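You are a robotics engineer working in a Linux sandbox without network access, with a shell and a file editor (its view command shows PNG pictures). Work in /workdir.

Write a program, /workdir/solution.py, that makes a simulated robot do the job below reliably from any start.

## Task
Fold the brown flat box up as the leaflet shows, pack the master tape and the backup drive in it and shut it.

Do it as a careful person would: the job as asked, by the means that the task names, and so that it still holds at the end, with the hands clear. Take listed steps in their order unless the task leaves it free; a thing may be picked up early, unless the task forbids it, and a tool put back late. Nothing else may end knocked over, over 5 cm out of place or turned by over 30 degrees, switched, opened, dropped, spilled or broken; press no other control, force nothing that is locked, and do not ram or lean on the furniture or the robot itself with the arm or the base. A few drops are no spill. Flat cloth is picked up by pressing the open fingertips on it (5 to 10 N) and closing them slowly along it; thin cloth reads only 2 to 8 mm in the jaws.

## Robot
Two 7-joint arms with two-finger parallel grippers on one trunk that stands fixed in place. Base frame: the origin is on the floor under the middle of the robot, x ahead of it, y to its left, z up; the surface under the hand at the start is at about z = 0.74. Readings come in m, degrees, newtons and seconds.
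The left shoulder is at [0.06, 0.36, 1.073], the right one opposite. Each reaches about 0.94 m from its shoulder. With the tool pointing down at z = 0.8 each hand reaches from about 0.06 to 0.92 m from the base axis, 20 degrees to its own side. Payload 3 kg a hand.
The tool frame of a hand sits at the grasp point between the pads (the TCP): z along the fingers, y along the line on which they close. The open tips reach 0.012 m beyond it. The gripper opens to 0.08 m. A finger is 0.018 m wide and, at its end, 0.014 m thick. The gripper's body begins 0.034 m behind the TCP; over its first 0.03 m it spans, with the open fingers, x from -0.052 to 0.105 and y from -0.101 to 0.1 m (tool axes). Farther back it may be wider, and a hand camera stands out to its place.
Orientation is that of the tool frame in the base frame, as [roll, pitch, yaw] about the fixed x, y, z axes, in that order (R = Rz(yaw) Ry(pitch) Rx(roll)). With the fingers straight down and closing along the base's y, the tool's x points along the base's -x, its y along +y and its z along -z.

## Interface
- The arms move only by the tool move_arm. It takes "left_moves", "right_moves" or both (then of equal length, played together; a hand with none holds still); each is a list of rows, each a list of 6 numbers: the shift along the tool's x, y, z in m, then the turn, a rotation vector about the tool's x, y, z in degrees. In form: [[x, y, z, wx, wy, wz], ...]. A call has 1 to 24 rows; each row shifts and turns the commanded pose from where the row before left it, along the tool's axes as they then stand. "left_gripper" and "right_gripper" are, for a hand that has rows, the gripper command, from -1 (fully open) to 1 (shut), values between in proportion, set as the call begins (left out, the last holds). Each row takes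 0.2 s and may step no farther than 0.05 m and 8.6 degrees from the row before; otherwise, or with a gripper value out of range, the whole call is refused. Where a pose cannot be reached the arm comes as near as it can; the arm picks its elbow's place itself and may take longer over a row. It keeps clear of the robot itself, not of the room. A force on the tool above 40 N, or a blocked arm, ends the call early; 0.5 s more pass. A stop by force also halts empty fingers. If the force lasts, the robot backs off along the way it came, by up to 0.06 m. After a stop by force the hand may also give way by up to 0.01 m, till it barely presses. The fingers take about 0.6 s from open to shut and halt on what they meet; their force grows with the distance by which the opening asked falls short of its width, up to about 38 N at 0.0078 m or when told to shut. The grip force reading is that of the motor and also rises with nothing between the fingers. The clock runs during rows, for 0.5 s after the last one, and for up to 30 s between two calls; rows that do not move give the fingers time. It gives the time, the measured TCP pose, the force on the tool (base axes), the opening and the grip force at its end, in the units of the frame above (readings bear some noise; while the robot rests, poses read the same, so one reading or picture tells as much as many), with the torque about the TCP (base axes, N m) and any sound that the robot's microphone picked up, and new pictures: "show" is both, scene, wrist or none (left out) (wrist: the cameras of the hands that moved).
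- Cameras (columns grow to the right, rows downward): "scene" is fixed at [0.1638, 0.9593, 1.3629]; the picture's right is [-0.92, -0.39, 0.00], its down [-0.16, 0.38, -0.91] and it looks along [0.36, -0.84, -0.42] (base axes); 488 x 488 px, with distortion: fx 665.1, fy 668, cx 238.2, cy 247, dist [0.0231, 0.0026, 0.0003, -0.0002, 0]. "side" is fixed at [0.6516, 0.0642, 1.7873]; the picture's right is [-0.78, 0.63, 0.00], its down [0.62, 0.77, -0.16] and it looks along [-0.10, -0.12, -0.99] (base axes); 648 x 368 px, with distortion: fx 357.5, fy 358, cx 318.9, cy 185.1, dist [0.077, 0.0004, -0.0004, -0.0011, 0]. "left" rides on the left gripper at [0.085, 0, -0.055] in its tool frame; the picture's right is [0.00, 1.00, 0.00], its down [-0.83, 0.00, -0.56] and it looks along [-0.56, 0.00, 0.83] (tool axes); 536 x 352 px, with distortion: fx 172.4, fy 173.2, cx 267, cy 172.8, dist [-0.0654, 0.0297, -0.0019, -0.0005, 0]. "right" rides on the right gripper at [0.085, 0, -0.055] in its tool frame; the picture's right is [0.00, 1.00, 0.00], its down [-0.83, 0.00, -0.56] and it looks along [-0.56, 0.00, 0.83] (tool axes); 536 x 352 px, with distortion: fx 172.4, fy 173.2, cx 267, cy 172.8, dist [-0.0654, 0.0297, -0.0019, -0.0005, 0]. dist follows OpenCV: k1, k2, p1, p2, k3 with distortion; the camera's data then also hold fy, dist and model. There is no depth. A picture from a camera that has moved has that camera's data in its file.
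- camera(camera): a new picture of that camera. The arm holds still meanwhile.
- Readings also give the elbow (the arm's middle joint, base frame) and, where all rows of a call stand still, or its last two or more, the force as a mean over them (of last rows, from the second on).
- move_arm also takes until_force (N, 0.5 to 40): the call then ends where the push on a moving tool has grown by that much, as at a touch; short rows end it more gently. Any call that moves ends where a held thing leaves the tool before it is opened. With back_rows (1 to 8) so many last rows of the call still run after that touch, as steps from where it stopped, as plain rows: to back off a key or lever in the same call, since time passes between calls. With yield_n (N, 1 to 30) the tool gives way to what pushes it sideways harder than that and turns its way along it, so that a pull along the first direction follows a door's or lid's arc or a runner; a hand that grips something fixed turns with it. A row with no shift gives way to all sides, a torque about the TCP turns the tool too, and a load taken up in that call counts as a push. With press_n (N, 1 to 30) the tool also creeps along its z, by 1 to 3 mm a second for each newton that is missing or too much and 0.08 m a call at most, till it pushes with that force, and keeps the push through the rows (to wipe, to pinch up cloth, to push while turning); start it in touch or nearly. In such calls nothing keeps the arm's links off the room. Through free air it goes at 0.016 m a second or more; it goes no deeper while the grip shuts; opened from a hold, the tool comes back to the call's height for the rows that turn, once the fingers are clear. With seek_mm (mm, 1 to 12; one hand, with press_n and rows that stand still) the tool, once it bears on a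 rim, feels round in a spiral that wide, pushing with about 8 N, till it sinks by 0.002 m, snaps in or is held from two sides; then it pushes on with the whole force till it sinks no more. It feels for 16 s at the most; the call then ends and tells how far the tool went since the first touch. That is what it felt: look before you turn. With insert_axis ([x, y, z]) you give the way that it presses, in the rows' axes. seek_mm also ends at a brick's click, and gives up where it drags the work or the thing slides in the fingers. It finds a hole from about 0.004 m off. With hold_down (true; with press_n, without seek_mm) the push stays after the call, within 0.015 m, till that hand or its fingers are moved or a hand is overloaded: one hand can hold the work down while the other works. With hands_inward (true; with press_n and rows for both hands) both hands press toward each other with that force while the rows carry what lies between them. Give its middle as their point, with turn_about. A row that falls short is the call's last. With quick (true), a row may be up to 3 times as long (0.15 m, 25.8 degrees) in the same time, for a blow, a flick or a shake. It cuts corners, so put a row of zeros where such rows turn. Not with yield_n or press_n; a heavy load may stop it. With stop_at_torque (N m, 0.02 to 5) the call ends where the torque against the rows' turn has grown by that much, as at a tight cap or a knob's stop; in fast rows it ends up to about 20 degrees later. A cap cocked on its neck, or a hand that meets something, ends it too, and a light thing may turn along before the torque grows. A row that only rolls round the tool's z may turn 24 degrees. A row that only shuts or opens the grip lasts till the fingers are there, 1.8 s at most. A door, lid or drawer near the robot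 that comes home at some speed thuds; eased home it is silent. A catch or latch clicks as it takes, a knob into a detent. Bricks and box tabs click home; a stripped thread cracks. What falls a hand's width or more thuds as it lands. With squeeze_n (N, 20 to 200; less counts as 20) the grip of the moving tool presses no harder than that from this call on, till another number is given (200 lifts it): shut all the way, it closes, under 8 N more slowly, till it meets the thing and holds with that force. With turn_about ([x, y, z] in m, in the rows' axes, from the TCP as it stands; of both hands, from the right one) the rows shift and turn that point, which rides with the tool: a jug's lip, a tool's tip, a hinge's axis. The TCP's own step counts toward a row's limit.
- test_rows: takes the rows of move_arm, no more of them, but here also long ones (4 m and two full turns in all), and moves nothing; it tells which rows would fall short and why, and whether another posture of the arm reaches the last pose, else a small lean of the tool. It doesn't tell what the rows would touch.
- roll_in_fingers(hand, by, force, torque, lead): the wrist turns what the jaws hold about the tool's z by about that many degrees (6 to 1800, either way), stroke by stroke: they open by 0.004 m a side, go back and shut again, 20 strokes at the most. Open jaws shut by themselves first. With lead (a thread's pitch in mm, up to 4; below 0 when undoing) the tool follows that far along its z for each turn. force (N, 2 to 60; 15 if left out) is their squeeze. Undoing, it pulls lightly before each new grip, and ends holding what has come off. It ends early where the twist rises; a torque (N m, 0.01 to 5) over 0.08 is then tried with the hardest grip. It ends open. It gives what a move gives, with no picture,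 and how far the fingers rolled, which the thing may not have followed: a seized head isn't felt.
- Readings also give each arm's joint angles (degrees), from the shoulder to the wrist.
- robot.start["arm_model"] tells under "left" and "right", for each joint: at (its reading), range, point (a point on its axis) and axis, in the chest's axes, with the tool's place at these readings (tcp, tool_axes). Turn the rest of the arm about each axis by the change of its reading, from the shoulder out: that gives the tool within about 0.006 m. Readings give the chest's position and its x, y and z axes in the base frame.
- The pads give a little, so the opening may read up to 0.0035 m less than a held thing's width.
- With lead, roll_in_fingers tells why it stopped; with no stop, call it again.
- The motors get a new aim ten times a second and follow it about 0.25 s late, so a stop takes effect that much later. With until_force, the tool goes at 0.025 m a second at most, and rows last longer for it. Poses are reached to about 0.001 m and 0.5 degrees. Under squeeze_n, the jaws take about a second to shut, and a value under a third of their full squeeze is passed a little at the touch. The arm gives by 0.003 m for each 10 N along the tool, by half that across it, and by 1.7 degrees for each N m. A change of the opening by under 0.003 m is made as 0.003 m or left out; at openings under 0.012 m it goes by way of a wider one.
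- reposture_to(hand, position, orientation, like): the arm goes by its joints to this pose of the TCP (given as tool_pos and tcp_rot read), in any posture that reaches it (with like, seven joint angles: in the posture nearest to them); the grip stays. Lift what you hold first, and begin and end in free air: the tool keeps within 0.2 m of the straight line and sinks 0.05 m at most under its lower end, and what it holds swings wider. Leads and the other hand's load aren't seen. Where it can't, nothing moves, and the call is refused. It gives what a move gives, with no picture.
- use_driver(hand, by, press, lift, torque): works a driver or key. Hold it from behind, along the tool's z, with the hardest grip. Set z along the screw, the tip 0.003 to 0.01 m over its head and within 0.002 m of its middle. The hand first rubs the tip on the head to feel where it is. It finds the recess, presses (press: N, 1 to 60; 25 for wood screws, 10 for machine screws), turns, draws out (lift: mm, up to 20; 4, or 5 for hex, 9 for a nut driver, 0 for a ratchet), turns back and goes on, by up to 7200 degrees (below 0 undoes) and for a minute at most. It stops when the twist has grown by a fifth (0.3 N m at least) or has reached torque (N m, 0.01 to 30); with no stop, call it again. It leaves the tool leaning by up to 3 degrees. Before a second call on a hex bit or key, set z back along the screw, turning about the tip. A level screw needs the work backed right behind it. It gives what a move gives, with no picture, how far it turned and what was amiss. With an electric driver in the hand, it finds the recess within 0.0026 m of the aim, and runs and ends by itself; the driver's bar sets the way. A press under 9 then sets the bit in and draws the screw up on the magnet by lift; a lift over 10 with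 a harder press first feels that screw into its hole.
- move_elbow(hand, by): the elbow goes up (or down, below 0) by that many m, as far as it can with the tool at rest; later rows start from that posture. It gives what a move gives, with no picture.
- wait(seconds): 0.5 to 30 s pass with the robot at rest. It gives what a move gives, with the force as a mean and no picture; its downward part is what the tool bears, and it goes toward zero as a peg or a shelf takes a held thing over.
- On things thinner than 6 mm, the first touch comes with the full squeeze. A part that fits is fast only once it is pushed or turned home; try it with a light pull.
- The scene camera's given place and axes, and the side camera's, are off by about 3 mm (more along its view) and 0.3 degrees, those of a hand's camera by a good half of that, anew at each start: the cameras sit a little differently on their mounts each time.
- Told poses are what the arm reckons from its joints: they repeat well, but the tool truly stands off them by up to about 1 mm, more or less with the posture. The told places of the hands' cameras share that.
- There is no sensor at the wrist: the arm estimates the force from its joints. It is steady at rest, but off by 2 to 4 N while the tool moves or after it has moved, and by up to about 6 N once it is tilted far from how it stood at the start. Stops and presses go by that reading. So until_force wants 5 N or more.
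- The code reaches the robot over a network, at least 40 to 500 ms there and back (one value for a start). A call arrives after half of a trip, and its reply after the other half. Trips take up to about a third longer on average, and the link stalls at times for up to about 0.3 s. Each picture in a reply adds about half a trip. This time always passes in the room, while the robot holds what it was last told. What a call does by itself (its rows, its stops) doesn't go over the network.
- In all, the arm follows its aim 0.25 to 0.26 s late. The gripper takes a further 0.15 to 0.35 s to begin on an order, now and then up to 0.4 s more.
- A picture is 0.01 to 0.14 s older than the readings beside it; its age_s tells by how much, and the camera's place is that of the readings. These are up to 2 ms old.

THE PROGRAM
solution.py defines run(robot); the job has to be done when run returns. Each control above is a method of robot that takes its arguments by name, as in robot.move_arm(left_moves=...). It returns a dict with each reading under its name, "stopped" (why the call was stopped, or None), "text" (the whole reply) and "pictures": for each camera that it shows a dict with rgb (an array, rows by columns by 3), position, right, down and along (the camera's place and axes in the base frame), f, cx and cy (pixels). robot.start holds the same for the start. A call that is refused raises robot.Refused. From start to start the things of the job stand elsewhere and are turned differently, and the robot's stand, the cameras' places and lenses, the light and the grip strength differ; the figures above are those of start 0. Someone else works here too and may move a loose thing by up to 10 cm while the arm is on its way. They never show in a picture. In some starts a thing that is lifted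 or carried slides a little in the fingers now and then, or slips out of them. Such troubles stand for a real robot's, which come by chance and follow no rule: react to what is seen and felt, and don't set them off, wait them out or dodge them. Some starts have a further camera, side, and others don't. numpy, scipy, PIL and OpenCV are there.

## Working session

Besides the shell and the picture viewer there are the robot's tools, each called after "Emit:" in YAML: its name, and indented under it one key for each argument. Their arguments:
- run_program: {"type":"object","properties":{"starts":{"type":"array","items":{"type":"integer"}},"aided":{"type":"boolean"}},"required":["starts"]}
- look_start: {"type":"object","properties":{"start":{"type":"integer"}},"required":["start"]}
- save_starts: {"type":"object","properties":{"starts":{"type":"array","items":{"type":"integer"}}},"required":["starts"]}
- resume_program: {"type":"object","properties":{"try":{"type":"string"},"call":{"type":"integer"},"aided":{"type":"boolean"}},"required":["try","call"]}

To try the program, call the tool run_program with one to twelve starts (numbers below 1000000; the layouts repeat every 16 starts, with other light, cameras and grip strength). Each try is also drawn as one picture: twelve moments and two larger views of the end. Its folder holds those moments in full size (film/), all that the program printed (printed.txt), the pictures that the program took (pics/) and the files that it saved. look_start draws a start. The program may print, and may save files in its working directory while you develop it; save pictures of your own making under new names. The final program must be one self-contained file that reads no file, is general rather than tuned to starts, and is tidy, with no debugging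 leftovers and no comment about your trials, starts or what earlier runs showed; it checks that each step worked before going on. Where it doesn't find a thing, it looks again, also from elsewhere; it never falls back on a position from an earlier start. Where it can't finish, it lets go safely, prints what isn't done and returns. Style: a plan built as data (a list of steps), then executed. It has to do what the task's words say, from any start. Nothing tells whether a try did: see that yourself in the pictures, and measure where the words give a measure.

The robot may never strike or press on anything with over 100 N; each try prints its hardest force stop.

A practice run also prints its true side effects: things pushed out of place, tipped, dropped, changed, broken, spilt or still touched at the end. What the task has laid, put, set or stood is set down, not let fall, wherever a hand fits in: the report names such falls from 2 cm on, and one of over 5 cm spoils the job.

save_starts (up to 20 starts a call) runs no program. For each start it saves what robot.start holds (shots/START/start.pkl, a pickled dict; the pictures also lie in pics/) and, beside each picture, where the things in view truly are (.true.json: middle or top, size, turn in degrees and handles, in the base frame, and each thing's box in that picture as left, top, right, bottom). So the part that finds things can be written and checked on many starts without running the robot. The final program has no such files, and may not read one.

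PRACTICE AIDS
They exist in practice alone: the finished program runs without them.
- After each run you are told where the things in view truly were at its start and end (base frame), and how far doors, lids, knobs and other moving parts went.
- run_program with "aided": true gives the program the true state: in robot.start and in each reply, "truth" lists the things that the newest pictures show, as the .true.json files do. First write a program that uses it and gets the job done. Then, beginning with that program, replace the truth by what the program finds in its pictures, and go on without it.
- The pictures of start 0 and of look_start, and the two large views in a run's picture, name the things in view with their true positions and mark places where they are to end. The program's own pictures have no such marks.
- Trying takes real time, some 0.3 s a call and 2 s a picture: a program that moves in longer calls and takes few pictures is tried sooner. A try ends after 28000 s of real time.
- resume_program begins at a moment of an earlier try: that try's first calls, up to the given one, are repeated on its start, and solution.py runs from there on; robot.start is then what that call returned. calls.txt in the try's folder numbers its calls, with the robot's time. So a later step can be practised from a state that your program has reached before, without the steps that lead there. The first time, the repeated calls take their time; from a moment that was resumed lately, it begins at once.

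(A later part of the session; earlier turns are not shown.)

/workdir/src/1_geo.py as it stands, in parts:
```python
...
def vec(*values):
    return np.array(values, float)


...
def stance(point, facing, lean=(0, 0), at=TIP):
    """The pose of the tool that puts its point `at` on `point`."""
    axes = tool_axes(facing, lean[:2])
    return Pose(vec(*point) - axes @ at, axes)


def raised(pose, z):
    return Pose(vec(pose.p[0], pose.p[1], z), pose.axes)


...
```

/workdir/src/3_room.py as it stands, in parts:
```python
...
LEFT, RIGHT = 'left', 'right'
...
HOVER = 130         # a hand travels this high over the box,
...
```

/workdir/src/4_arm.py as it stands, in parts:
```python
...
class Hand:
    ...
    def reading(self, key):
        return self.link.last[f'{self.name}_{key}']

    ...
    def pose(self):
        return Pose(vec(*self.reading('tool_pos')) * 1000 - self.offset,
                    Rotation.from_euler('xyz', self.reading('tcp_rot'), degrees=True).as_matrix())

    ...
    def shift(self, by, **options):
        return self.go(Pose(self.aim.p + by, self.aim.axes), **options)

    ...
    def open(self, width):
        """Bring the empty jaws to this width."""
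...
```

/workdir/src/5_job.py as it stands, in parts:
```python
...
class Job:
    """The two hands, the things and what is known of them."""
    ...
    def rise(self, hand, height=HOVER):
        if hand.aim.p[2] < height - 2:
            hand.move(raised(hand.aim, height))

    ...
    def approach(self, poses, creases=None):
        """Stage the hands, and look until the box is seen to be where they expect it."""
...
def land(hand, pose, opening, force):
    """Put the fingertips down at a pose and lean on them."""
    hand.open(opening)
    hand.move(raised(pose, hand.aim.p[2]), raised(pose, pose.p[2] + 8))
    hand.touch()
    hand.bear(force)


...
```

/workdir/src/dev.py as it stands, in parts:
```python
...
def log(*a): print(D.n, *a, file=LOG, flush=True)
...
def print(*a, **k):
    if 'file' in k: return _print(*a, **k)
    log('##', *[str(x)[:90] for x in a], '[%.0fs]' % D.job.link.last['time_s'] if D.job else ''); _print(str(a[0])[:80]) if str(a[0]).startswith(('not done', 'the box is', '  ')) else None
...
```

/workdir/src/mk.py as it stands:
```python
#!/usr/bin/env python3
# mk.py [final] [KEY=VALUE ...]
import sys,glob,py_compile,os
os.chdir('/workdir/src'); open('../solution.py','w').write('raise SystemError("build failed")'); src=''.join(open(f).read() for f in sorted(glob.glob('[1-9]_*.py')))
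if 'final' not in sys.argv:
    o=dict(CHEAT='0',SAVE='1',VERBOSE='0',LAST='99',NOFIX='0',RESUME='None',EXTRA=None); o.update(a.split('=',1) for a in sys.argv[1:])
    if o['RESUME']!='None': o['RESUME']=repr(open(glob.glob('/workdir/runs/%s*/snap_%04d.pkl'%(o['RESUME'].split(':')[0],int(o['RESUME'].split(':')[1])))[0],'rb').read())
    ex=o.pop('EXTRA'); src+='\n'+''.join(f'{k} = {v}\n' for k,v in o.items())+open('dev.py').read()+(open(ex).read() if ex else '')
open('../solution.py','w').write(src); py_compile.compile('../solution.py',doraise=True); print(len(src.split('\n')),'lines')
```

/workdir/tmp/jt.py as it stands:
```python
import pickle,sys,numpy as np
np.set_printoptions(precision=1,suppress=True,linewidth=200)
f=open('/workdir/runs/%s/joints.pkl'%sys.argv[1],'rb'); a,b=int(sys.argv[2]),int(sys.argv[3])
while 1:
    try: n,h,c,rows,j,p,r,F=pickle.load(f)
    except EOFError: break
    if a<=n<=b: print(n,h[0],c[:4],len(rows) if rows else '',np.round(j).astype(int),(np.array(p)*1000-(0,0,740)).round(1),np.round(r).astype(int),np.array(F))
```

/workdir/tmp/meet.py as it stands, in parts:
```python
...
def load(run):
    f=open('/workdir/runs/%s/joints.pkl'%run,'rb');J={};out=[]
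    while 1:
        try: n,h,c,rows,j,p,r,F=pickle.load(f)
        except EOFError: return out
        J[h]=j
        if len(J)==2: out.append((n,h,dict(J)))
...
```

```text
  the right hand stopped in row 4 (left hand): the force on the tool passed its 
  the backup drive is not in the jaws
the box is done

start 113: the program ran to its end; ended at 1199 s after 629 calls; force stops 1, the hardest at 40 N; side effects: none; picture: runs/110_start113/film.png
truly, at the start (base frame, m): brown flat box middle [0.517, -0.051, 0.741], turned -124.0 degrees; master tape middle [0.708, 0.113, 0.748], turned 129.0 degrees; brown flat box inside top [0.519, -0.052, 0.743], turned -124.0 degrees; backup drive middle [0.48, 0.165, 0.749], turned -7.0 degrees; white strip knob middle [0.528, 0.278, 0.749], turned -65.0 degrees; yellow key cap middle [0.528, 0.226, 0.747], turned -78.0 degrees; green strip knob middle [0.528, 0.33, 0.749], turned -45.0 degrees; brown flat box right lid wing middle [0.622, -0.241, 0.741], turned to 0.0 degrees (shut 90.0, open 0.0); brown flat box right back ear middle [0.537, -0.195, 0.741], turned to 0.0 degrees (shut 90.0, open 0.0); brown strip knob middle [0.468, 0.226, 0.749], turned -80.0 degrees; orange fader cap middle [0.468, 0.278, 0.748], turned -105.0 degrees; red key cap middle [0.468, 0.33, 0.747], turned -78.0 degrees; brown flat box lid middle [0.675, -0.159, 0.741], turned to 0.0 degrees (shut 90.0, open 0.0); brown flat box back wall middle [0.598, -0.106, 0.741], turned to -0.0 degrees (shut 90.0, open 0.0); brown flat box lid flap middle [0.748, -0.208, 0.741], turned to 0.0 degrees (shut 90.0, open 0.0); brown flat box right side middle [0.456, -0.14, 0.741], turned to 0.0 degrees (shut 90.0, open 0.0)
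truly, at the end (base frame, m): brown flat box middle [0.482, 0.003, 0.741], turned -50.0 degrees; master tape middle [0.455, 0.036, 0.751], turned -140.0 degrees; brown flat box inside top [0.483, 0.004, 0.743], turned -50.0 degrees; backup drive middle [0.514, -0.033, 0.752], turned -143.0 degrees; brown strip knob middle [0.41, 0.33, 0.749], turned -124.0 degrees; red key cap middle [0.468, 0.33, 0.747], turned -78.0 degrees; orange fader cap middle [0.468, 0.278, 0.748], turned -105.0 degrees; channel strip plinth middle [0.463, 0.59, 0.782], turned -90.0 degrees; green strip knob middle [0.528, 0.33, 0.749], turned -45.0 degrees; purple strip knob middle [0.418, 0.241, 0.749], turned -97.0 degrees; white strip knob middle [0.528, 0.278, 0.749], turned -65.0 degrees; brown strip knob middle [0.468, 0.226, 0.749], turned -80.0 degrees; channel strip hood middle [0.583, 0.59, 0.765], turned -90.0 degrees; leaflet middle [0.69, -0.522, 0.873], turned -102.0 degrees; yellow key cap middle [0.528, 0.226, 0.747], turned -78.0 degrees
truly, parts that move: brown flat box right lid wing turns from 90 (shut) to 0 (open) degrees: 0 at the start, -0.1 to 172 on the way, 95 at the end; brown flat box right back ear turns from 90 (shut) to 0 (open) degrees: 0 at the start, -78.8 to 162.2 on the way, 89.5 at the end; brown flat box lid turns from 90 (shut) to 0 (open) degrees: 0 at the start, -0.1 to 90.9 on the way, 90.9 at the end; brown flat box back wall turns from 90 (shut) to 0 (open) degrees: -0 at the start, -0.4 to 90.6 on the way, 90 at the end; brown flat box lid flap turns from 90 (shut) to 0 (open) degrees: 0 at the start, 0 to 113.3 on the way, 89.3 at the end; brown flat box right side turns from 90 (shut) to 0 (open) degrees: 0 at the start, 0 to 161.8 on the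 way, 89.8 at the end; brown flat box left lid wing turns from 90 (shut) to 0 (open) degrees: 0 at the start, -0.1 to 172 on the way, 90.3 at the end; brown flat box left back ear turns from 90 (shut) to 0 (open) degrees: 0 at the start, -78.9 to 161.6 on the way, 89.5 at the end
  the right hand stopped in row 6 (right hand): the force on the tool passed its
  the master tape slipped out
  a finger came down on something beside the backup drive
the box is done

start 114: the program ran to its end; ended at 1012 s after 529 calls; force stops 0; side effects: none; picture: runs/110_start114/film.png
truly, at the start (base frame, m): brown flat box middle [0.468, -0.133, 0.741], turned -87.0 degrees; master tape middle [0.426, 0.209, 0.748], turned 96.0 degrees; brown flat box inside top [0.47, -0.132, 0.743], turned -87.0 degrees; backup drive middle [0.634, 0.104, 0.749], turned -165.0 degrees; brown strip knob middle [0.518, 0.226, 0.749], turned -80.0 degrees; purple strip knob middle [0.458, 0.278, 0.749], turned -110.0 degrees; orange fader cap middle [0.518, 0.278, 0.748], turned -105.0 degrees; brown flat box right back ear middle [0.571, -0.236, 0.741], turned to 0.0 degrees (shut 90.0, open 0.0); yellow key cap middle [0.578, 0.226, 0.747], turned -78.0 degrees; white strip knob middle [0.578, 0.278, 0.749], turned -65.0 degrees; brown flat box right lid wing middle [0.667, -0.222, 0.741], turned to 0.0 degrees (shut 90.0, open 0.0); brown strip knob middle [0.458, 0.33, 0.749], turned -125.0 degrees; red key cap middle [0.518, 0.33, 0.747], turned -78.0 degrees; brown flat box back wall middle [0.567, -0.128, 0.741], turned to -0.0 degrees (shut 90.0, open 0.0); brown flat box right side middle [0.474, -0.241, 0.741], turned to 0.0 degrees (shut 90.0, open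 0.0); green strip knob middle [0.578, 0.33, 0.749], turned -45.0 degrees
truly, at the end (base frame, m): brown flat box middle [0.492, -0.023, 0.741], turned -60.0 degrees; master tape middle [0.466, 0.011, 0.751], turned -150.0 degrees; brown flat box inside top [0.494, -0.022, 0.743], turned -60.0 degrees; backup drive middle [0.505, -0.051, 0.752], turned -150.0 degrees; brown strip knob middle [0.458, 0.33, 0.749], turned -125.0 degrees; purple strip knob middle [0.458, 0.278, 0.749], turned -110.0 degrees; red key cap middle [0.518, 0.33, 0.747], turned -78.0 degrees; orange fader cap middle [0.518, 0.278, 0.748], turned -105.0 degrees; channel strip plinth middle [0.513, 0.59, 0.782], turned -90.0 degrees; green strip knob middle [0.578, 0.33, 0.749], turned -45.0 degrees; leaflet middle [0.679, -0.532, 0.873], turned -101.0 degrees; brown strip knob middle [0.518, 0.226, 0.749], turned -80.0 degrees; white strip knob middle [0.578, 0.278, 0.749], turned -65.0 degrees; yellow key cap middle [0.578, 0.226, 0.747], turned -78.0 degrees; channel strip hood middle [0.633, 0.59, 0.765], turned -90.0 degrees
truly, parts that move: brown flat box right back ear turns from 90 (shut) to 0 (open) degrees: 0 at the start, -78.9 to 160.4 on the way, 89.5 at the end; brown flat box right lid wing turns from 90 (shut) to 0 (open) degrees: 0 at the start, -0.1 to 172 on the way, 94.7 at the end; brown flat box back wall turns from 90 (shut) to 0 (open) degrees: -0 at the start, -0.5 to 90.6 on the way, 89.1 at the end; brown flat box right side turns from 90 (shut) to 0 (open) degrees: 0 at the start, -0.1 to 161.4 on the way, 90.3 at the end; brown flat box lid turns from 90 (shut) to 0 (open) degrees: 0 at the start, -0.1 to 92.9 on the way, 92.9 at the end; brown flat box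 lid flap turns from 90 (shut) to 0 (open) degrees: 0 at the start, 0 to 117.3 on the way, 87.1 at the end; brown flat box left back ear turns from 90 (shut) to 0 (open) degrees: 0 at the start, -78.8 to 160.2 on the way, 89.5 at the end; brown flat box left lid wing turns from 90 (shut) to 0 (open) degrees: 0 at the start, -0.1 to 172 on the way, 91 at the end
the box is done

start 115: the program ran to its end; ended at 1373 s after 627 calls; force stops 3, the hardest at 40 N; side effects: none; picture: runs/110_start115/film.png
truly, at the start (base frame, m): brown flat box middle [0.509, -0.211, 0.741], turned -103.0 degrees; master tape middle [0.421, 0.037, 0.748], turned -40.0 degrees; brown flat box inside top [0.511, -0.212, 0.743], turned -103.0 degrees; backup drive middle [0.578, 0.004, 0.749], turned -110.0 degrees; brown flat box right side middle [0.486, -0.317, 0.741], turned to 0.0 degrees (shut 90.0, open 0.0); brown flat box right back ear middle [0.581, -0.338, 0.741], turned to 0.0 degrees (shut 90.0, open 0.0); brown flat box right front ear middle [0.388, -0.294, 0.741], turned to -0.0 degrees (shut 90.0, open 0.0); brown flat box back wall middle [0.605, -0.233, 0.741], turned to -0.0 degrees (shut 90.0, open 0.0); brown flat box front wall middle [0.414, -0.19, 0.741], turned to -0.0 degrees (shut 90.0, open 0.0); brown flat box right lid wing middle [0.677, -0.35, 0.741], turned to 0.0 degrees (shut 90.0, open 0.0); brown flat box wall top middle [0.389, -0.184, 0.741], turned to -0.0 degrees (shut 90.0, open 0.0); brown flat box inner wall middle [0.365, -0.179, 0.741], turned to 0.0 degrees (shut 90.0, open 0.0); leaflet middle [0.595, -0.616, 0.873], turned -95.0 degrees; brown flat box lid middle [0.696, -0.253, 0.741], turned to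 0.0 degrees (shut 90.0, open 0.0); brown strip knob middle [0.468, 0.126, 0.749], turned -80.0 degrees; brown flat box left side middle [0.533, -0.106, 0.741], turned to 0.0 degrees (shut 90.0, open 0.0)
truly, at the end (base frame, m): brown flat box middle [0.518, -0.083, 0.741], turned -40.0 degrees; master tape middle [0.485, -0.054, 0.751], turned 50.0 degrees; brown flat box inside top [0.519, -0.082, 0.743], turned -40.0 degrees; backup drive middle [0.542, -0.103, 0.752], turned 51.0 degrees; channel strip plinth middle [0.463, 0.49, 0.782], turned -90.0 degrees; channel strip hood middle [0.583, 0.49, 0.765], turned -90.0 degrees; brown strip knob middle [0.408, 0.23, 0.749], turned -125.0 degrees; leaflet middle [0.595, -0.616, 0.873], turned -95.0 degrees; red key cap middle [0.468, 0.23, 0.747], turned -78.0 degrees; green strip knob middle [0.528, 0.23, 0.749], turned -45.0 degrees; purple strip knob middle [0.408, 0.178, 0.749], turned -110.0 degrees; brown flat box wall top middle [0.471, -0.139, 0.785], turned to 82.1 degrees (shut 90.0, open 0.0); orange fader cap middle [0.468, 0.178, 0.748], turned -105.0 degrees; brown flat box right front ear middle [0.517, -0.177, 0.763], turned to 89.5 degrees (shut 90.0, open 0.0); brown flat box front wall middle [0.469, -0.142, 0.763], turned to 89.4 degrees (shut 90.0, open 0.0); brown flat box inner wall middle [0.473, -0.136, 0.764], turned to 96.9 degrees (shut 90.0, open 0.0)
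truly, parts that move: brown flat box right side turns from 90 (shut) to 0 (open) degrees: 0 at the start, -0.1 to 161.5 on the way, 89.6 at the end; brown flat box right back ear turns from 90 (shut) to 0 (open) degrees: 0 at the start, -78.9 to 161.9 on the way, 89.5 at the end; brown flat box right front ear turns from 90 (shut) to 0 (open) degrees: -0 at the start, -78.9 to 162.9 on the way, 89.5 at the end; brown flat box back wall turns from 90 (shut) to 0 (open) degrees: -0 at the start, -0.4 to 90.6 on the way, 89 at the end; brown flat box front wall turns from 90 (shut) to 0 (open) degrees: -0 at the start, -0.3 to 90.7 on the way, 89.4 at the end; brown flat box right lid wing turns from 90 (shut) to 0 (open) degrees: 0 at the start, 0 to 172 on the way, 96.1 at the end; brown flat box wall top turns from 90 (shut) to 0 (open) degrees: -0 at the start, -0 to 85.2 on the way, 82.1 at the end; brown flat box inner wall turns from 90 (shut) to 0 (open) degrees: 0 at the start, 0 to 154.5 on the way, 96.9 at the end
the box is done

start 116: the program ran to its end; ended at 1330 s after 663 calls; force stops 0; side effects: none; picture: runs/110_start116/film.png
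truly, at the start (base frame, m): brown flat box middle [0.399, -0.129, 0.741], turned -87.0 degrees; master tape middle [0.345, 0.124, 0.748], turned 133.0 degrees; brown flat box inside top [0.401, -0.129, 0.743], turned -87.0 degrees; backup drive middle [0.634, 0.173, 0.749], turned -158.0 degrees; brown flat box right lid wing middle [0.598, -0.216, 0.741], turned to 0.0 degrees (shut 90.0, open 0.0); brown flat box right back ear middle [0.503, -0.231, 0.741], turned to 0.0 degrees (shut 90.0, open 0.0); leaflet middle [0.58, -0.523, 0.873], turned -106.0 degrees; yellow key cap middle [0.528, 0.226, 0.747], turned -78.0 degrees; brown flat box lid middle [0.59, -0.118, 0.741], turned to 0.0 degrees (shut 90.0, open 0.0); white strip knob middle [0.528, 0.278, 0.749], turned -65.0 degrees; brown flat box lid flap middle [0.679, -0.113, 0.741], turned to 0.0 degrees (shut 90.0, open 0.0); brown strip knob middle [0.468, 0.226, 0.749], turned -80.0 degrees; green strip knob middle [0.528, 0.33, 0.749], turned -45.0 degrees; orange fader cap middle [0.468, 0.278, 0.748], turned -105.0 degrees; brown flat box back wall middle [0.497, -0.123, 0.741], turned to -0.0 degrees (shut 90.0, open 0.0); red key cap middle [0.468, 0.33, 0.747], turned -78.0 degrees
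truly, at the end (base frame, m): brown flat box middle [0.437, -0.025, 0.741], turned -60.0 degrees; master tape middle [0.34, 0.279, 0.748], turned 179.0 degrees; brown flat box inside top [0.438, -0.024, 0.743], turned -60.0 degrees; backup drive middle [0.34, 0.5, 0.749], turned 150.0 degrees; leaflet middle [0.58, -0.523, 0.873], turned -106.0 degrees; brown strip knob middle [0.408, 0.33, 0.749], turned -125.0 degrees; red key cap middle [0.468, 0.33, 0.747], turned -78.0 degrees; purple strip knob middle [0.408, 0.278, 0.749], turned -110.0 degrees; channel strip plinth middle [0.463, 0.59, 0.782], turned -90.0 degrees; orange fader cap middle [0.468, 0.278, 0.748], turned -105.0 degrees; green strip knob middle [0.528, 0.33, 0.749], turned -45.0 degrees; white strip knob middle [0.528, 0.278, 0.749], turned -65.0 degrees; brown strip knob middle [0.468, 0.226, 0.749], turned -80.0 degrees; channel strip hood middle [0.583, 0.59, 0.765], turned -90.0 degrees; yellow key cap middle [0.528, 0.226, 0.747], turned -78.0 degrees; brown flat box left lid wing middle [0.529, 0.123, 0.829], turned to 90.3 degrees (shut 90.0, open 0.0)
truly, parts that move: brown flat box right lid wing turns from 90 (shut) to 0 (open) degrees: 0 at the start, -0.1 to 172 on the way, 96 at the end; brown flat box right back ear turns from 90 (shut) to 0 (open) degrees: 0 at the start, -78.9 to 161.9 on the way, 84.9 at the end; brown flat box lid turns from 90 (shut) to 0 (open) degrees: 0 at the start, -0.1 to 35.7 on the way, 12.9 at the end; brown flat box lid flap turns from 90 (shut) to 0 (open) degrees: 0 at the start, 0 to 115.3 on the way, 57.5 at the end; brown flat box back wall turns from 90 (shut) to 0 (open) degrees: -0 at the start, -0.3 to 57.6 on the way, 32.1 at the end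; brown flat box right side turns from 90 (shut) to 0 (open) degrees: 0 at the start, -0.1 to 161.6 on the way, 90.2 at the end; brown flat box left lid wing turns from 90 (shut) to 0 (open) degrees: 0 at the start, -0.1 to 172 on the way, 90.3 at the end; brown flat box right front ear turns from 90 (shut) to 0 (open) degrees: -0 at the start, -78.9 to 162.5 on the way, 89.6 at the end
  the master tape is not in the jaws
  the master tape is not in the jaws
  the master tape is not in the jaws
  the master tape is not in the jaws
  the master tape is not in the jaws
  the master tape is not in the jaws
  the master tape is not in the jaws
  the master tape is not in the jaws
not done: pack the master tape

start 121: the program ran to its end; ended at 1303 s after 647 calls; force stops 2, the hardest at 40 N; side effects: none; picture: runs/110_start121/film.png
truly, at the start (base frame, m): brown flat box middle [0.508, -0.149, 0.741], turned 153.0 degrees; master tape middle [0.33, 0.054, 0.748], turned -43.0 degrees; brown flat box inside top [0.507, -0.15, 0.743], turned 153.0 degrees; backup drive middle [0.626, 0.068, 0.749], turned 83.0 degrees; brown strip knob middle [0.468, 0.126, 0.749], turned -80.0 degrees; yellow key cap middle [0.528, 0.126, 0.747], turned -78.0 degrees; white strip knob middle [0.528, 0.178, 0.749], turned -65.0 degrees; orange fader cap middle [0.468, 0.178, 0.748], turned -105.0 degrees; purple strip knob middle [0.408, 0.178, 0.749], turned -110.0 degrees; green strip knob middle [0.528, 0.23, 0.749], turned -45.0 degrees; red key cap middle [0.468, 0.23, 0.747], turned -78.0 degrees; brown strip knob middle [0.408, 0.23, 0.749], turned -125.0 degrees; brown flat box right front ear middle [0.457, -0.01, 0.741], turned to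 -0.0 degrees (shut 90.0, open 0.0); brown flat box inner wall middle [0.575, -0.017, 0.741], turned to 0.0 degrees (shut 90.0, open 0.0); brown flat box wall top middle [0.564, -0.039, 0.741], turned to -0.0 degrees (shut 90.0, open 0.0); brown flat box back wall middle [0.463, -0.236, 0.741], turned to -0.0 degrees (shut 90.0, open 0.0)
truly, at the end (base frame, m): brown flat box middle [0.516, -0.084, 0.741], turned -41.0 degrees; master tape middle [0.483, -0.056, 0.751], turned 50.0 degrees; backup drive middle [0.541, -0.103, 0.752], turned -130.0 degrees; channel strip plinth middle [0.463, 0.49, 0.782], turned -90.0 degrees; channel strip hood middle [0.583, 0.49, 0.765], turned -90.0 degrees; brown strip knob middle [0.408, 0.23, 0.749], turned -125.0 degrees; red key cap middle [0.468, 0.23, 0.747], turned -78.0 degrees; green strip knob middle [0.528, 0.23, 0.749], turned -45.0 degrees; purple strip knob middle [0.408, 0.178, 0.749], turned -110.0 degrees; brown flat box wall top middle [0.469, -0.14, 0.785], turned to 82.0 degrees (shut 90.0, open 0.0); orange fader cap middle [0.468, 0.178, 0.748], turned -105.0 degrees; brown flat box right front ear middle [0.514, -0.179, 0.763], turned to 89.5 degrees (shut 90.0, open 0.0); leaflet middle [0.653, -0.635, 0.873], turned -102.0 degrees; brown flat box front wall middle [0.466, -0.143, 0.763], turned to 89.4 degrees (shut 90.0, open 0.0); brown flat box inner wall middle [0.471, -0.137, 0.764], turned to 96.9 degrees (shut 90.0, open 0.0); white strip knob middle [0.528, 0.178, 0.749], turned -65.0 degrees
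truly, parts that move: brown flat box right front ear turns from 90 (shut) to 0 (open) degrees: -0 at the start, -78.9 to 162 on the way, 89.5 at the end; brown flat box inner wall turns from 90 (shut) to 0 (open) degrees: 0 at the start, 0 to 154.5 on the way, 96.9 at the end; brown flat box wall top turns from 90 (shut) to 0 (open) degrees: -0 at the start, -0 to 84.7 on the way, 82 at the end; brown flat box back wall turns from 90 (shut) to 0 (open) degrees: -0 at the start, -0.2 to 90.6 on the way, 89 at the end; brown flat box lid turns from 90 (shut) to 0 (open) degrees: 0 at the start, -0.1 to 93.1 on the way, 93.1 at the end; brown flat box left back ear turns from 90 (shut) to 0 (open) degrees: 0 at the start, -78.9 to 160.9 on the way, 89.5 at the end; brown flat box left lid wing turns from 90 (shut) to 0 (open) degrees: 0 at the start, -0.1 to 172 on the way, 90.4 at the end; brown flat box right back ear turns from 90 (shut) to 0 (open) degrees: 0 at the start, -78.9 to 160.2 on the way, 89.5 at the end
  the right hand stopped in row 6 (right hand): the force on the tool passed its
the box is done

start 126: the program ran to its end; ended at 1145 s after 576 calls; force stops 1, the hardest at 40 N; side effects: none; picture: runs/110_start126/film.png
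truly, at the start (base frame, m): brown flat box middle [0.599, -0.245, 0.741], turned -76.0 degrees; master tape middle [0.457, -0.038, 0.748], turned 150.0 degrees; brown flat box inside top [0.601, -0.245, 0.743], turned -76.0 degrees; backup drive middle [0.657, 0.011, 0.749], turned 121.0 degrees; yellow key cap middle [0.628, 0.126, 0.747], turned -78.0 degrees; white strip knob middle [0.628, 0.178, 0.749], turned -65.0 degrees; brown strip knob middle [0.568, 0.126, 0.749], turned -80.0 degrees; orange fader cap middle [0.568, 0.178, 0.748], turned -105.0 degrees; brown flat box right front ear middle [0.529, -0.375, 0.741], turned to -0.0 degrees (shut 90.0, open 0.0); brown flat box wall top middle [0.48, -0.276, 0.741], turned to -0.0 degrees (shut 90.0, open 0.0); brown flat box inner wall middle [0.456, -0.282, 0.741], turned to 0.0 degrees (shut 90.0, open 0.0); brown flat box front wall middle [0.504, -0.269, 0.741], turned to -0.0 degrees (shut 90.0, open 0.0); green strip knob middle [0.628, 0.23, 0.749], turned -45.0 degrees; red key cap middle [0.568, 0.23, 0.747], turned -78.0 degrees; purple strip knob middle [0.508, 0.178, 0.749], turned -110.0 degrees; brown flat box right side middle [0.626, -0.35, 0.741], turned to 0.0 degrees (shut 90.0, open 0.0)
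truly, at the end (base frame, m): brown flat box middle [0.539, -0.121, 0.741], turned -45.0 degrees; master tape middle [0.507, -0.093, 0.751], turned -135.0 degrees; brown flat box inside top [0.54, -0.12, 0.743], turned -45.0 degrees; backup drive middle [0.56, -0.144, 0.752], turned -135.0 degrees; channel strip plinth middle [0.563, 0.49, 0.782], turned -90.0 degrees; brown flat box wall top middle [0.487, -0.173, 0.785], turned to 80.0 degrees (shut 90.0, open 0.0); brown strip knob middle [0.508, 0.23, 0.749], turned -125.0 degrees; brown flat box front wall middle [0.485, -0.176, 0.763], turned to 89.4 degrees (shut 90.0, open 0.0); brown flat box inner wall middle [0.49, -0.171, 0.765], turned to 98.9 degrees (shut 90.0, open 0.0); brown flat box lid flap middle [0.493, -0.168, 0.764], turned to 87.8 degrees (shut 90.0, open 0.0); red key cap middle [0.568, 0.23, 0.747], turned -78.0 degrees; purple strip knob middle [0.508, 0.178, 0.749], turned -110.0 degrees; brown flat box left front ear middle [0.445, -0.131, 0.763], turned to 89.5 degrees (shut 90.0, open 0.0); channel strip hood middle [0.683, 0.49, 0.765], turned -90.0 degrees
truly, parts that move: brown flat box right front ear turns from 90 (shut) to 0 (open) degrees: -0 at the start, -78.8 to 160.8 on the way, 89.6 at the end; brown flat box wall top turns from 90 (shut) to 0 (open) degrees: -0 at the start, -0 to 80.8 on the way, 80 at the end; brown flat box inner wall turns from 90 (shut) to 0 (open) degrees: 0 at the start, 0 to 154.5 on the way, 98.9 at the end; brown flat box front wall turns from 90 (shut) to 0 (open) degrees: -0 at the start, -0.3 to 90.7 on the way, 89.4 at the end; brown flat box right side turns from 90 (shut) to 0 (open) degrees: 0 at the start, -0.1 to 161.5 on the way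, 90.2 at the end; brown flat box left front ear turns from 90 (shut) to 0 (open) degrees: -0 at the start, -78.9 to 161 on the way, 89.5 at the end; brown flat box left side turns from 90 (shut) to 0 (open) degrees: 0 at the start, -0.1 to 161.6 on the way, 89.2 at the end; brown flat box right back ear turns from 90 (shut) to 0 (open) degrees: 0 at the start, -78.9 to 161.7 on the way, 89.5 at the end
  the master tape slipped out
the box is done
```

```bash
cd /workdir; ./S | cut -c1-150 | head -90
```

```text
== runs/110_start100
  236 ## crease the inner wall | 257 STOP in row 22 (right hand) 40 N 
  276 ## raise the front wall | 341 ## the box does not stay where it is [662s]
  558 TXT left hand out of reach, approached as far as the arm can: row 4 (row 4: joint 3, 7 at its end (1 is at the shoulder);
  549 ## pack the master tape | 560 ## the master tape is not in the jaws [1057s]
  582 TXT left hand out of reach, approached as far as the arm can: row 4 (row 4: joint 3, 7 at its end (1 is at the shoulder);
  571 ## pack the master tape | 584 ## the master tape is not in the jaws [1101s]
  606 TXT left hand out of reach, approached as far as the arm can: row 4 (row 4: joint 3, 7 at its end (1 is at the shoulder);
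  595 ## pack the master tape | 608 ## the master tape is not in the jaws [1146s]
  630 TXT left hand out of reach, approached as far as the arm can: row 4 (row 4: joint 3, 7 at its end (1 is at the shoulder);
  619 ## pack the master tape | 632 ## the master tape is not in the jaws [1191s]
  654 TXT left hand out of reach, approached as far as the arm can: row 4 (row 4: joint 3, 7 at its end (1 is at the shoulder);
  643 ## pack the master tape | 656 ## the master tape is not in the jaws [1236s]
  678 TXT left hand out of reach, approached as far as the arm can: row 4 (row 4: joint 3, 7 at its end (1 is at the shoulder);
  667 ## pack the master tape | 680 ## the master tape is not in the jaws [1280s]
  702 TXT left hand out of reach, approached as far as the arm can: row 4 (row 4: joint 3, 7 at its end (1 is at the shoulder);
  691 ## pack the master tape | 704 ## the master tape is not in the jaws [1324s]
  726 TXT left hand out of reach, approached as far as the arm can: row 4 (row 4: joint 3, 7 at its end (1 is at the shoulder);
  715 ## pack the master tape | 728 ## the master tape is not in the jaws [1368s]
  715 ## pack the master tape | 741 ## not done: pack the master tape [1396s]
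== runs/110_start105
  45 ## feel the table with the right hand | 91 STOP in row 12 (right hand) 40 N 
  104 ## feel the table with the right hand | 121 STOP in row 8 (right hand) 40 N 
  372 ## lock the inner wall in its slots | 390 STOP in row 3 (left hand) 40 N 
  626 REFUSED reposture_to was refused: it found no way there; nothing moved
  642 ## shut the lid | 685 ## the box is done [1406s]
== runs/110_start110
  44 ## feel the table with the right hand | 54 STOP in row 19 (right hand) 40 N 
  243 ## crease the inner wall | 263 STOP in row 4 (left hand) 40 N 
  539 ## pack the backup drive | 552 ## the backup drive is not in the jaws [1124s]
  586 ## shut the lid | 616 ## the box is done [1257s]
== runs/110_start113
  119 ## fold up the right side | 147 STOP in row 6 (right hand) 40 N 
  497 ## pack the master tape | 509 STOP in row 24 (left hand): the held thing left the tool; the commanded pose is now the measured one
  497 ## pack the master tape | 510 ## the master tape slipped out [980s]
  538 ## pack the backup drive | 553 ## a finger came down on something beside the backup drive [1046s]
  585 ## shut the lid | 629 ## the box is done [1199s]
== runs/110_start114
  483 REFUSED reposture_to was refused: it found no way there; nothing moved
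  499 ## shut the lid | 529 ## the box is done [1012s]
== runs/110_start115
  66 ## calibrate the cameras | 76 STOP in row 5 (right hand) 40 N 
  66 ## calibrate the cameras | 89 STOP in row 5 (right hand) 40 N 
  66 ## calibrate the cameras | 101 STOP in row 8 (right hand) 40 N 
  542 REFUSED reposture_to was refused: it found no way there; nothing moved
  601 ## shut the lid | 627 ## the box is done [1373s]
== runs/110_start116
  480 TXT left hand out of reach, approached as far as the arm can: row 3 (row 3: joint 3, 7 at its end (1 is at the shoulder);
  470 ## pack the master tape | 482 ## the master tape is not in the jaws [967s]
  504 TXT left hand out of reach, approached as far as the arm can: row 3 (row 3: joint 3, 7 at its end (1 is at the shoulder);
  493 ## pack the master tape | 506 ## the master tape is not in the jaws [1014s]
  528 TXT left hand out of reach, approached as far as the arm can: row 3 (row 3: joint 3, 7 at its end (1 is at the shoulder);
  517 ## pack the master tape | 530 ## the master tape is not in the jaws [1062s]
  552 TXT left hand out of reach, approached as far as the arm can: row 3 (row 3: joint 3, 7 at its end (1 is at the shoulder);
  541 ## pack the master tape | 554 ## the master tape is not in the jaws [1110s]
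  576 TXT left hand out of reach, approached as far as the arm can: row 4 (row 4: joint 3, 7 at its end (1 is at the shoulder);
  565 ## pack the master tape | 578 ## the master tape is not in the jaws [1158s]
  600 TXT left hand out of reach, approached as far as the arm can: row 4 (row 4: joint 3, 7 at its end (1 is at the shoulder);
  589 ## pack the master tape | 602 ## the master tape is not in the jaws [1204s]
  624 TXT left hand out of reach, approached as far as the arm can: row 4 (row 4: joint 3, 7 at its end (1 is at the shoulder);
  613 ## pack the master tape | 626 ## the master tape is not in the jaws [1252s]
  648 TXT left hand out of reach, approached as far as the arm can: row 3 (row 3: joint 3, 7 at its end (1 is at the shoulder);
  637 ## pack the master tape | 650 ## the master tape is not in the jaws [1300s]
  637 ## pack the master tape | 663 ## not done: pack the master tape [1330s]
== runs/110_start121
  45 ## feel the table with the right hand | 53 STOP in row 10 (right hand) 40 N 
  100 REFUSED reposture_to was refused: it found no way there; nothing moved
  103 REFUSED reposture_to was refused: it found no way there; nothing moved
  105 TXT left hand out of reach, approached as far as the arm can: row 1 (row 1: the arm is stretched; short by 0.005 m and 1.
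  303 ## crease the inner wall | 321 STOP in row 6 (right hand) 40 N 
  604 ## shut the lid | 647 ## the box is done [1303s]
== runs/110_start126
  44 ## feel the table with the right hand | 54 STOP in row 15 (right hand) 40 N 
  466 ## pack the master tape | 494 STOP in row 6 (left hand): the held thing left the tool; the commanded pose is now the measured one
  466 ## pack the master tape | 495 ## the master tape slipped out [987s]
  546 ## shut the lid | 576 ## the box is done [1145s]
== runs/110_start97
  512 ## shut the lid | 555 ## the box is done [1084s]
== runs/110_start98
  481 REFUSED reposture_to was refused: it found no way there; nothing moved
  505 REFUSED reposture_to was refused: it found no way there; nothing moved
  506 TXT left hand out of reach, approached as far as the arm can: row 13 (row 13: the arm is stretched; short by 0.005 m and 
  507 TXT left hand out of reach, approached as far as the arm can: row 1 (row 1: the arm is stretched; short by 0.005 m and 1.
  497 ## shut the lid | 530 ## the box is done [1027s]
== runs/110_start99
  45 ## feel the table with the right hand | 55 STOP in row 7 (right hand) 40 N 
  76 ## calibrate the cameras | 86 STOP in row 3 (right hand) 40 N 
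  100 REFUSED reposture_to was refused: it found no way there; nothing moved
  101 TXT left hand out of reach, approached as far as the arm can: row 7 (row 7: the arm is stretched; short by 0.01 m and 0.0
  76 ## calibrate the cameras | 101 ## the left hand fell short [213s]
```

```bash
cd /workdir; python3 tmp/jt.py 110_start116 470 484 | cut -c1-110; R=110 S=116 ./L | sed -n '7,12p' | cut -c1-100; python3 - <<'E'
import pickle,glob,numpy as np
S=pickle.load(open(sorted(glob.glob('/workdir/runs/110_start116/snap*'))[1],'rb'))
for k in ('left','right'): print(k,S['AM'][k]['range'])
E
echo; python3 tmp/jt.py 110_start99 93 103 | cut -c1-110; R=110 S=99 ./L 45 | head -22| cut -c1-130
```

```text
471 l move 1 [ -7 -23  40 147  18  53 -41] [411.9 133.2 272.4] [180   0 120] [-1.6  2.3 -1.2]
473 l move 2 [ -7 -28  37 141  18  63 -42] [412.3 133.5 330.9] [-180    0  120] [1.3 1.4 0.3]
474 l repo 7 [  -2  -47   16  159   12   68 -176] [354.3 278.  330.5] [180   0  -1] [-0.9  0.6  0.1]
475 l repo 7 [ -38  -30   68  169   53   35 -201] [354.5 277.8 130.4] [180   0  -1] [0.  1.3 0.3]
476 l move 2 [ -38  -30   68  169   53   35 -201] [354.6 277.9 130.2] [180   0  -1] [-0.1  0.6  0. ]
478 l move 2 [ -38  -30   68  169   53   35 -201] [354.6 277.9 130.3] [180   0  -1] [ 0.1  0.7 -0.1]
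479 l move 4 [-124  -13  155  165   60    6 -209] [355.  278.6  40.1] [180   0  -1] [0.2 1.2 0.8]
480 l move 6 [-134  -14  165  164   60    4 -210] [355.4 278.4  32.6] [-180    0   -1] [0.5 1.2 0.6]
481 l move 3 [-134  -14  165  164   60    4 -210] [355.4 278.4  32.6] [-180    0   -1] [0.3 1.2 0.5]
482 l move 1 [-134  -14  165  164   60    4 -210] [355.4 278.4  32.6] [-180    0   -1] [0.6 1.2 0.6]
483 l move 2 [-129  -14  160  164   60    5 -209] [355.  278.6  36.5] [-180    0   -1] [ 0.6  1.8 -0.5]
484 l move 5 [-106    7  113  171  -30   14 -144] [355.  277.8  85.9] [-179    0    0] [-0.2 -0.1 -0.6]
10 ## choose where to fold [14s]
10 ## move the master tape out of the way [14s]
14 see master 1 [343 122 -47] q0.86 err [-2.3 -1.8 -0 ] 
26 see master 1 [339 277 -1] q0.85 err [-1.3 -2.2 0.2] 
26 ## move the backup drive out of the way [50s]
30 see backup 1 [635 171 -159] q0.89 err [1.5 -2.2 -0.5] 
left [[-164.0, 164.0], [-99.0, 99.0], [-164.0, 164.0], [6.0, 174.0], [-164.0, 164.0], [-33.0, 179.0], [-209.0, 119.0]]
right [[-164.0, 164.0], [-99.0, 99.0], [-164.0, 164.0], [6.0, 174.0], [-164.0, 164.0], [-33.0, 179.0], [-209.0, 119.0]]

93 l repo 7 [ 11  36  55  83 -30  76  54] [ 487.1 -174.9  330.4] [-180    0  167] [-0.3  0.4  2.5]
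94 l repo 7 [  6  54  60  92 -51  65  66] [ 487.  -174.6  162.7] [180   0 167] [-1.8 -1.6  0.5]
97 l repo 7 [  24   70   52   48  -50   79 -132] [ 611.9 -207.6  162.2] [180   0 -13] [-0.6  1.4 -1.1]
101 l move 9 [  34   68   50   25  -45   95 -140] [ 610.9 -205.7  284.1] [180   0 -13] [-0.9 -0.7  0.3]
103 l move 3 [  34   65   44   27  -39   94 -140] [ 608.9 -203.6  298.2] [180   0 -13] [-1.1  1.5  0.8]
== runs/110_start99
45 see backup 1 [338 499 -30] q0.98 err [0.7 -3.6 -0.1] 
45 ## feel the table with the right hand [94s]
45 place [511.1 -211 -102.4] [-9 19 99 99] -> 0:472,-56,-100 9:520,-32,-75 12:448,-116,-60 18:520,-80,-40 min 7.0
50 see box 1 [513 -213 -103] q0.81 err [3.7 -2.4 0.1] 
55 STOP in row 7 (right hand): the force on the tool passed its limit at 40 N (the readings are from after the stop); the commande
59 see box 1 [508 -187 -103] q0.88 err [2.9 0.4 0.2] 
61 see box 1 [508 -189 -103] q0.75 err [2.6 -2.4 0 ] 
66 ## feel the table with the left hand [136s]
71 see box 1 [507 -191 -103] q0.79 err [1.8 -3.5 0.2] 
76 ## calibrate the cameras [160s]
76 place [506.8 -190.5 -102.8] [8 23 99 -11] -> 0:472,-56,-100 7:520,-32,-75 10:448,-116,-60 16:520,-80,-40 min 7.0
81 see box 1 [509 -190 -103] q0.81 err [3.7 -1.8 0.1] 
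86 STOP in row 3 (right hand): the force on the tool passed its limit at 40 N (the readings are from after the stop); the commande
90 see box 1 [506 -179 -103] q0.88 err [2.5 0.9 0.1] 
95 see box 1 [504 -183 -103] q0.78 err [0.4 -2.8 0.2] 
98 see box 1 [504 -177 -103] q0.81 err [0.1 3 0.2] 
100 REFUSED reposture_to was refused: it found no way there; nothing moved
101 TXT left hand out of reach, approached as far as the arm can: row 7 (row 7: the arm is stretched; short by 0.01 m and 0.0 degr
101 ## the left hand fell short [213s]
102 REFUSED reposture_to was refused: it found no way there; nothing moved
103 TXT left hand out of reach, approached as far as the arm can: row 2 (row 2: the arm is stretched; short by 0.016 m and 0.0 deg
```

```bash
cd /workdir; for s in 115 110 126 121 105; do R=110 S=$s ./L 44 | grep -E "==|place|STOP|see box|calib|fold up" | sed 's/: the force.*//; s/ err.*//' | awk '/fold up/{exit} {print}' | cut -c1-75 | head -14 | paste -sd'|' | cut -c1-620; done; python3 tmp/jt.py 110_start115 70 77 | cut -c1-120;  python3 tmp/jt.py 110_start99 52 56 | cut -c1-120
```

```text
== runs/110_start115|50 see box 1 [511 -211 -103] q0.79|60 see box 1 [510 -210 -103] q0.82|66 ## calibrate the cameras [144s]|66 place [509.6 -210.3 -102.6] [19 17 99 -27] -> 0:472,-56,-100 7:520,-32,-|71 see box 1 [512 -212 -103] q0.82|76 STOP in row 5 (right hand)|81 see box 1 [505 -200 -103] q0.86|81 place [505.2 -200.1 -102.7] [26 23 99 -17] -> 0:472,-56,-100 7:520,-32,-|83 see box 1 [509 -199 -103] q0.81|89 STOP in row 5 (right hand)|93 see box 1 [502 -184 -103] q0.86|93 place [502.3 -184.2 -102.6] [25 21 99 -4] -> 0:472,-56,-100 7:520,-32,-7|95 see box 1 [506 -183 -103] q0.80
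== runs/110_start110|44 place [599 -246.8 -75.8] [3 -1 99 73] -> 0:580,-92,-75 12:460,-140,-60 1|49 see box 1 [599 -247 -76] q0.83|54 STOP in row 19 (right hand)|59 see box 1 [593 -146 -75] q0.92|61 see box 1 [591 -148 -76] q0.78|71 see box 1 [588 -149 -76] q0.84|78 ## calibrate the cameras [152s]|78 place [588.1 -149.1 -75.7] [44 40 99 -10] -> 0:580,-92,-75 10:460,-140,-|82 see box 1 [591 -147 -76] q0.83|92 see box 1 [585 -104 -76] q0.89|96 see box 1 [580 -107 -76] q0.82|99 see box 1 [588 -100 -76] q0.84|104 see box 1 [582 -106 -76] q0.76
== runs/110_start126|44 place [599.3 -246.1 -76 ] [3 -1 99 74] -> 0:556,-80,-80 12:460,-128,-65 |49 see box 1 [600 -246 -76] q0.85|54 STOP in row 15 (right hand)|58 see box 1 [584 -169 -76] q0.91|60 see box 1 [583 -168 -76] q0.80|71 see box 1 [581 -168 -76] q0.84|77 ## calibrate the cameras [149s]|77 place [580.6 -167.9 -76 ] [55 51 99 -16] -> 0:568,-92,-75 10:460,-128,-6|81 see box 1 [584 -168 -76] q0.85|91 see box 1 [577 -116 -76] q0.91|95 see box 1 [572 -115 -76] q0.82|98 see box 1 [577 -114 -76] q0.84|103 see box 1 [574 -115 -76] q0.78
== runs/110_start121|45 place [508.5 -148.1 152.6] [71 67 99 -319] -> 0:520,-56,-85 12:460,-104,|49 see box 1 [508 -150 153] q0.83|53 STOP in row 10 (right hand)|57 see box 1 [521 -93 153] q0.86|57 place [521.3 -93.4 153.2] [16 81 99 -317] -> 0:520,-56,-85 12:460,-104,-|61 see box 1 [523 -91 154] q0.82|71 see box 1 [528 -88 154] q0.88|71 place [528.3 -87.8 153.6] [7 77 99 -316] -> 0:520,-56,-85 12:460,-104,-6|73 see box 1 [528 -84 154] q0.81|84 see box 1 [532 -84 154] q0.87|84 place [531.9 -83.8 153.5] [7 77 99 -316] -> 0:520,-56,-85 12:460,-104,-6|86 see box 1 [532 -80 153] q0.81|98 see box 1 [534 -81 154] q0.89
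== runs/110_start105|45 place [506.1 -150.3 153.1] [-1 68 99 -318] -> 0:520,-68,-85 12:448,-116,|49 see box 1 [508 -151 153] q0.85|59 see box 1 [520 -98 153] q0.92|59 place [519.8 -97.9 153.4] [15 84 99 -316] -> 0:520,-68,-85 12:448,-116,-|63 see box 1 [520 -99 153] q0.84|74 see box 1 [531 -64 153] q0.92|74 place [530.6 -64.3 153.4] [-21 93 99 -317] -> 0:520,-68,-85 12:448,-116,|80 see box 1 [530 -61 153] q0.80|91 STOP in row 12 (right hand)|104 see box 2 [465 -65 -146] q0.79|104 place [465 -65.2 214.3] [-9 53 99 -73] -> 0:520,-68,-85 12:448,-116,-60|109 see box 1 [467 -62 -146] q0.84|121 STOP in row 8 (right han
70 r repo 7 [-51  32  66 133 -46  43  60] [ 548.7 -219.1  130.7] [-180    0  168] [ 0.  -2.3  1.6]
72 r move 4 [-36  44  47 128 -61  35  70] [ 551.  -220.5   23.1] [-180    0  167] [ 0.  -1.2  1.8]
73 r move 6 [-36  44  45 128 -62  34  70] [ 550.5 -220.3   15.4] [-180    0  167] [ 0.2 -0.5  2.1]
74 r move 2 [-35  44  45 128 -62  34  70] [ 550.5 -220.2   15.3] [-180    0  167] [-1.4 -1.2  7. ]
75 r move 1 [-35  44  45 128 -62  34  70] [ 550.5 -220.2   15.3] [-180    0  167] [-2.1 -1.7  9.7]
76 r move 20 [-33  44  45 128 -62  34  73] [ 542.9 -197.4   15.4] [-180    0  167] [ 0.2 -0.5  1.2]
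77 r move 3 [-48  31  64 133 -45  42  62] [ 541.8 -198.2  129.6] [-180    0  167] [-0.5 -0.1  0.4]
52 r move 6 [-36  45  46 128 -62  35  70] [ 551.2 -222.4   15.2] [-180    0  167] [ 0.8  0.6 -0.4]
53 r move 2 [-36  45  45 127 -62  34  70] [ 551.2 -222.3   15.1] [-180    0  167] [-1.6 -0.8  7.4]
54 r move 1 [-36  45  45 127 -62  34  70] [ 551.2 -222.3   15.1] [-180    0  167] [-2.4 -1.3 10.3]
55 r move 21 [-32  45  45 127 -62  35  74] [ 543.3 -187.1   15.3] [-180    0  167] [ 0.1 -0.2  0.7]
56 r move 3 [-46  32  64 132 -46  42  64] [ 543.9 -187.4  129.3] [-180    0  167] [ 0.7 -0.2  0.6]
```

```bash
cd /workdir/src; cat > z.py <<'E'
def crun(self, needs):
    grip=stance((0,40,3),-90)
    for k,(d,n,step) in enumerate((((-30,130,0),1,8),((30,-130,0),1,8),((-30,130,0),8,8),((30,-130,0),1,16),((-30,130,0),1,16))):
        frame, hand = self.approach({RIGHT: raised(grip, HOVER)})
        land(hand, frame(grip), 80, 11)
        for i in range(n):
            try: hand.shift(vec(*d)/n, step=step)
            except Trouble: pass
            log('  ',k,hand.pose.p,vec(*hand.reading('force')))
        self.box.state.update(zip('xy', frame.origin + hand.pose.p - frame(grip).p))
        self.rise(hand)
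    self.approach({RIGHT: raised(grip, HOVER)})
    raise Halt
Job.make_room=crun
E
./mk.py RESUME=110_start115:66 EXTRA=z.py NOFIX=1
```

```text
Traceback (most recent call last):
  File "/workdir/src/./mk.py", line 7, in <module>
    if o['RESUME']!='None': o['RESUME']=repr(open(glob.glob('/workdir/runs/%s*/snap_%04d.pkl'%(o['RESUME'].split(':')[0],int(o['RESUME'].split(':')[1])))[0],'rb').read())
                                                  ~~~~~~~~~~~~~~~~~~~~~~~~~~~~~~~~~~~~~~~~~~~~~~~~~~~~~~~~~~~~~~~~~~~~~~~~~~~~~~~~~~~~~~~~~~~~~~~~~~~~~~~^^^
IndexError: list index out of range
```

Emit:
resume_program:
  try: "110_start115"
  call: 66
  aided: true

```text
start 115: the program crashed; ended at 145 s after 0 calls; force stops 0; side effects: none; picture: runs/111_start115/film.png
truly, at the start (base frame, m): brown flat box middle [0.509, -0.211, 0.741], turned -103.0 degrees; master tape middle [0.421, 0.037, 0.748], turned -40.0 degrees; brown flat box inside top [0.511, -0.212, 0.743], turned -103.0 degrees; backup drive middle [0.578, 0.004, 0.749], turned -110.0 degrees; brown flat box right side middle [0.486, -0.317, 0.741], turned to 0.0 degrees (shut 90.0, open 0.0); brown flat box right back ear middle [0.581, -0.338, 0.741], turned to 0.0 degrees (shut 90.0, open 0.0); brown flat box right front ear middle [0.388, -0.294, 0.741], turned to -0.0 degrees (shut 90.0, open 0.0); brown flat box back wall middle [0.605, -0.233, 0.741], turned to -0.0 degrees (shut 90.0, open 0.0); brown flat box front wall middle [0.414, -0.19, 0.741], turned to -0.0 degrees (shut 90.0, open 0.0); brown flat box right lid wing middle [0.677, -0.35, 0.741], turned to 0.0 degrees (shut 90.0, open 0.0); brown flat box wall top middle [0.389, -0.184, 0.741],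 turned to -0.0 degrees (shut 90.0, open 0.0); brown flat box inner wall middle [0.365, -0.179, 0.741], turned to 0.0 degrees (shut 90.0, open 0.0); leaflet middle [0.595, -0.616, 0.873], turned -95.0 degrees; brown flat box lid middle [0.696, -0.253, 0.741], turned to 0.0 degrees (shut 90.0, open 0.0); brown strip knob middle [0.468, 0.126, 0.749], turned -80.0 degrees; brown flat box left side middle [0.533, -0.106, 0.741], turned to 0.0 degrees (shut 90.0, open 0.0)
truly, at the end (base frame, m): brown flat box middle [0.509, -0.212, 0.741], turned -103.0 degrees; master tape middle [0.331, 0.203, 0.748], turned -90.0 degrees; brown flat box inside top [0.511, -0.212, 0.743], turned -103.0 degrees; backup drive middle [0.34, 0.501, 0.749], turned -30.0 degrees; brown flat box front wall middle [0.414, -0.19, 0.742], turned to 0.0 degrees (shut 90.0, open 0.0); brown flat box back wall middle [0.605, -0.233, 0.742], turned to 0.0 degrees (shut 90.0, open 0.0); brown flat box left side middle [0.533, -0.106, 0.742], turned to 0.0 degrees (shut 90.0, open 0.0); brown flat box right side middle [0.486, -0.317, 0.742], turned to 0.0 degrees (shut 90.0, open 0.0); brown flat box wall top middle [0.389, -0.184, 0.742], turned to -0.0 degrees (shut 90.0, open 0.0); brown flat box left back ear middle [0.628, -0.128, 0.742], turned to 0.0 degrees (shut 90.0, open 0.0); brown flat box left front ear middle [0.435, -0.084, 0.742], turned to -0.0 degrees (shut 90.0, open 0.0); brown flat box inner wall middle [0.365, -0.179, 0.742], turned to -0.0 degrees (shut 90.0, open 0.0); brown flat box right back ear middle [0.581, -0.338, 0.742], turned to 0.0 degrees (shut 90.0, open 0.0); brown flat box right front ear middle [0.388, -0.295, 0.742], turned to 0.0 degrees (shut 90.0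, open 0.0); brown flat box lid middle [0.696, -0.254, 0.742], turned to -0.0 degrees (shut 90.0, open 0.0); brown flat box left lid wing middle [0.72, -0.158, 0.742], turned to 0.0 degrees (shut 90.0, open 0.0)
truly, parts that move: brown flat box right side turns from 90 (shut) to 0 (open) degrees: 0 at the start, 0 to 0 on the way, 0 at the end; brown flat box right back ear turns from 90 (shut) to 0 (open) degrees: 0 at the start, 0 to 0 on the way, 0 at the end; brown flat box right front ear turns from 90 (shut) to 0 (open) degrees: -0 at the start, -0 to -0 on the way, 0 at the end; brown flat box back wall turns from 90 (shut) to 0 (open) degrees: -0 at the start, -0 to -0 on the way, 0 at the end; brown flat box front wall turns from 90 (shut) to 0 (open) degrees: -0 at the start, -0 to -0 on the way, 0 at the end; brown flat box right lid wing turns from 90 (shut) to 0 (open) degrees: 0 at the start, 0 to 0 on the way, 0 at the end; brown flat box wall top turns from 90 (shut) to 0 (open) degrees: -0 at the start, -0 to -0 on the way, -0 at the end; brown flat box inner wall turns from 90 (shut) to 0 (open) degrees: 0 at the start, 0 to 0 on the way, -0 at the end
Traceback (most recent call last):
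  File "solution.py", line 1, in <module>
    raise SystemError("build failed")
SystemError: build failed
```

```bash
cd /workdir; ./L | cut -c1-80 | head -40
```

```text
== runs/111_start115awk: fatal: cannot open file `runs/111_start115/log.txt' for reading: No such file or directory
```

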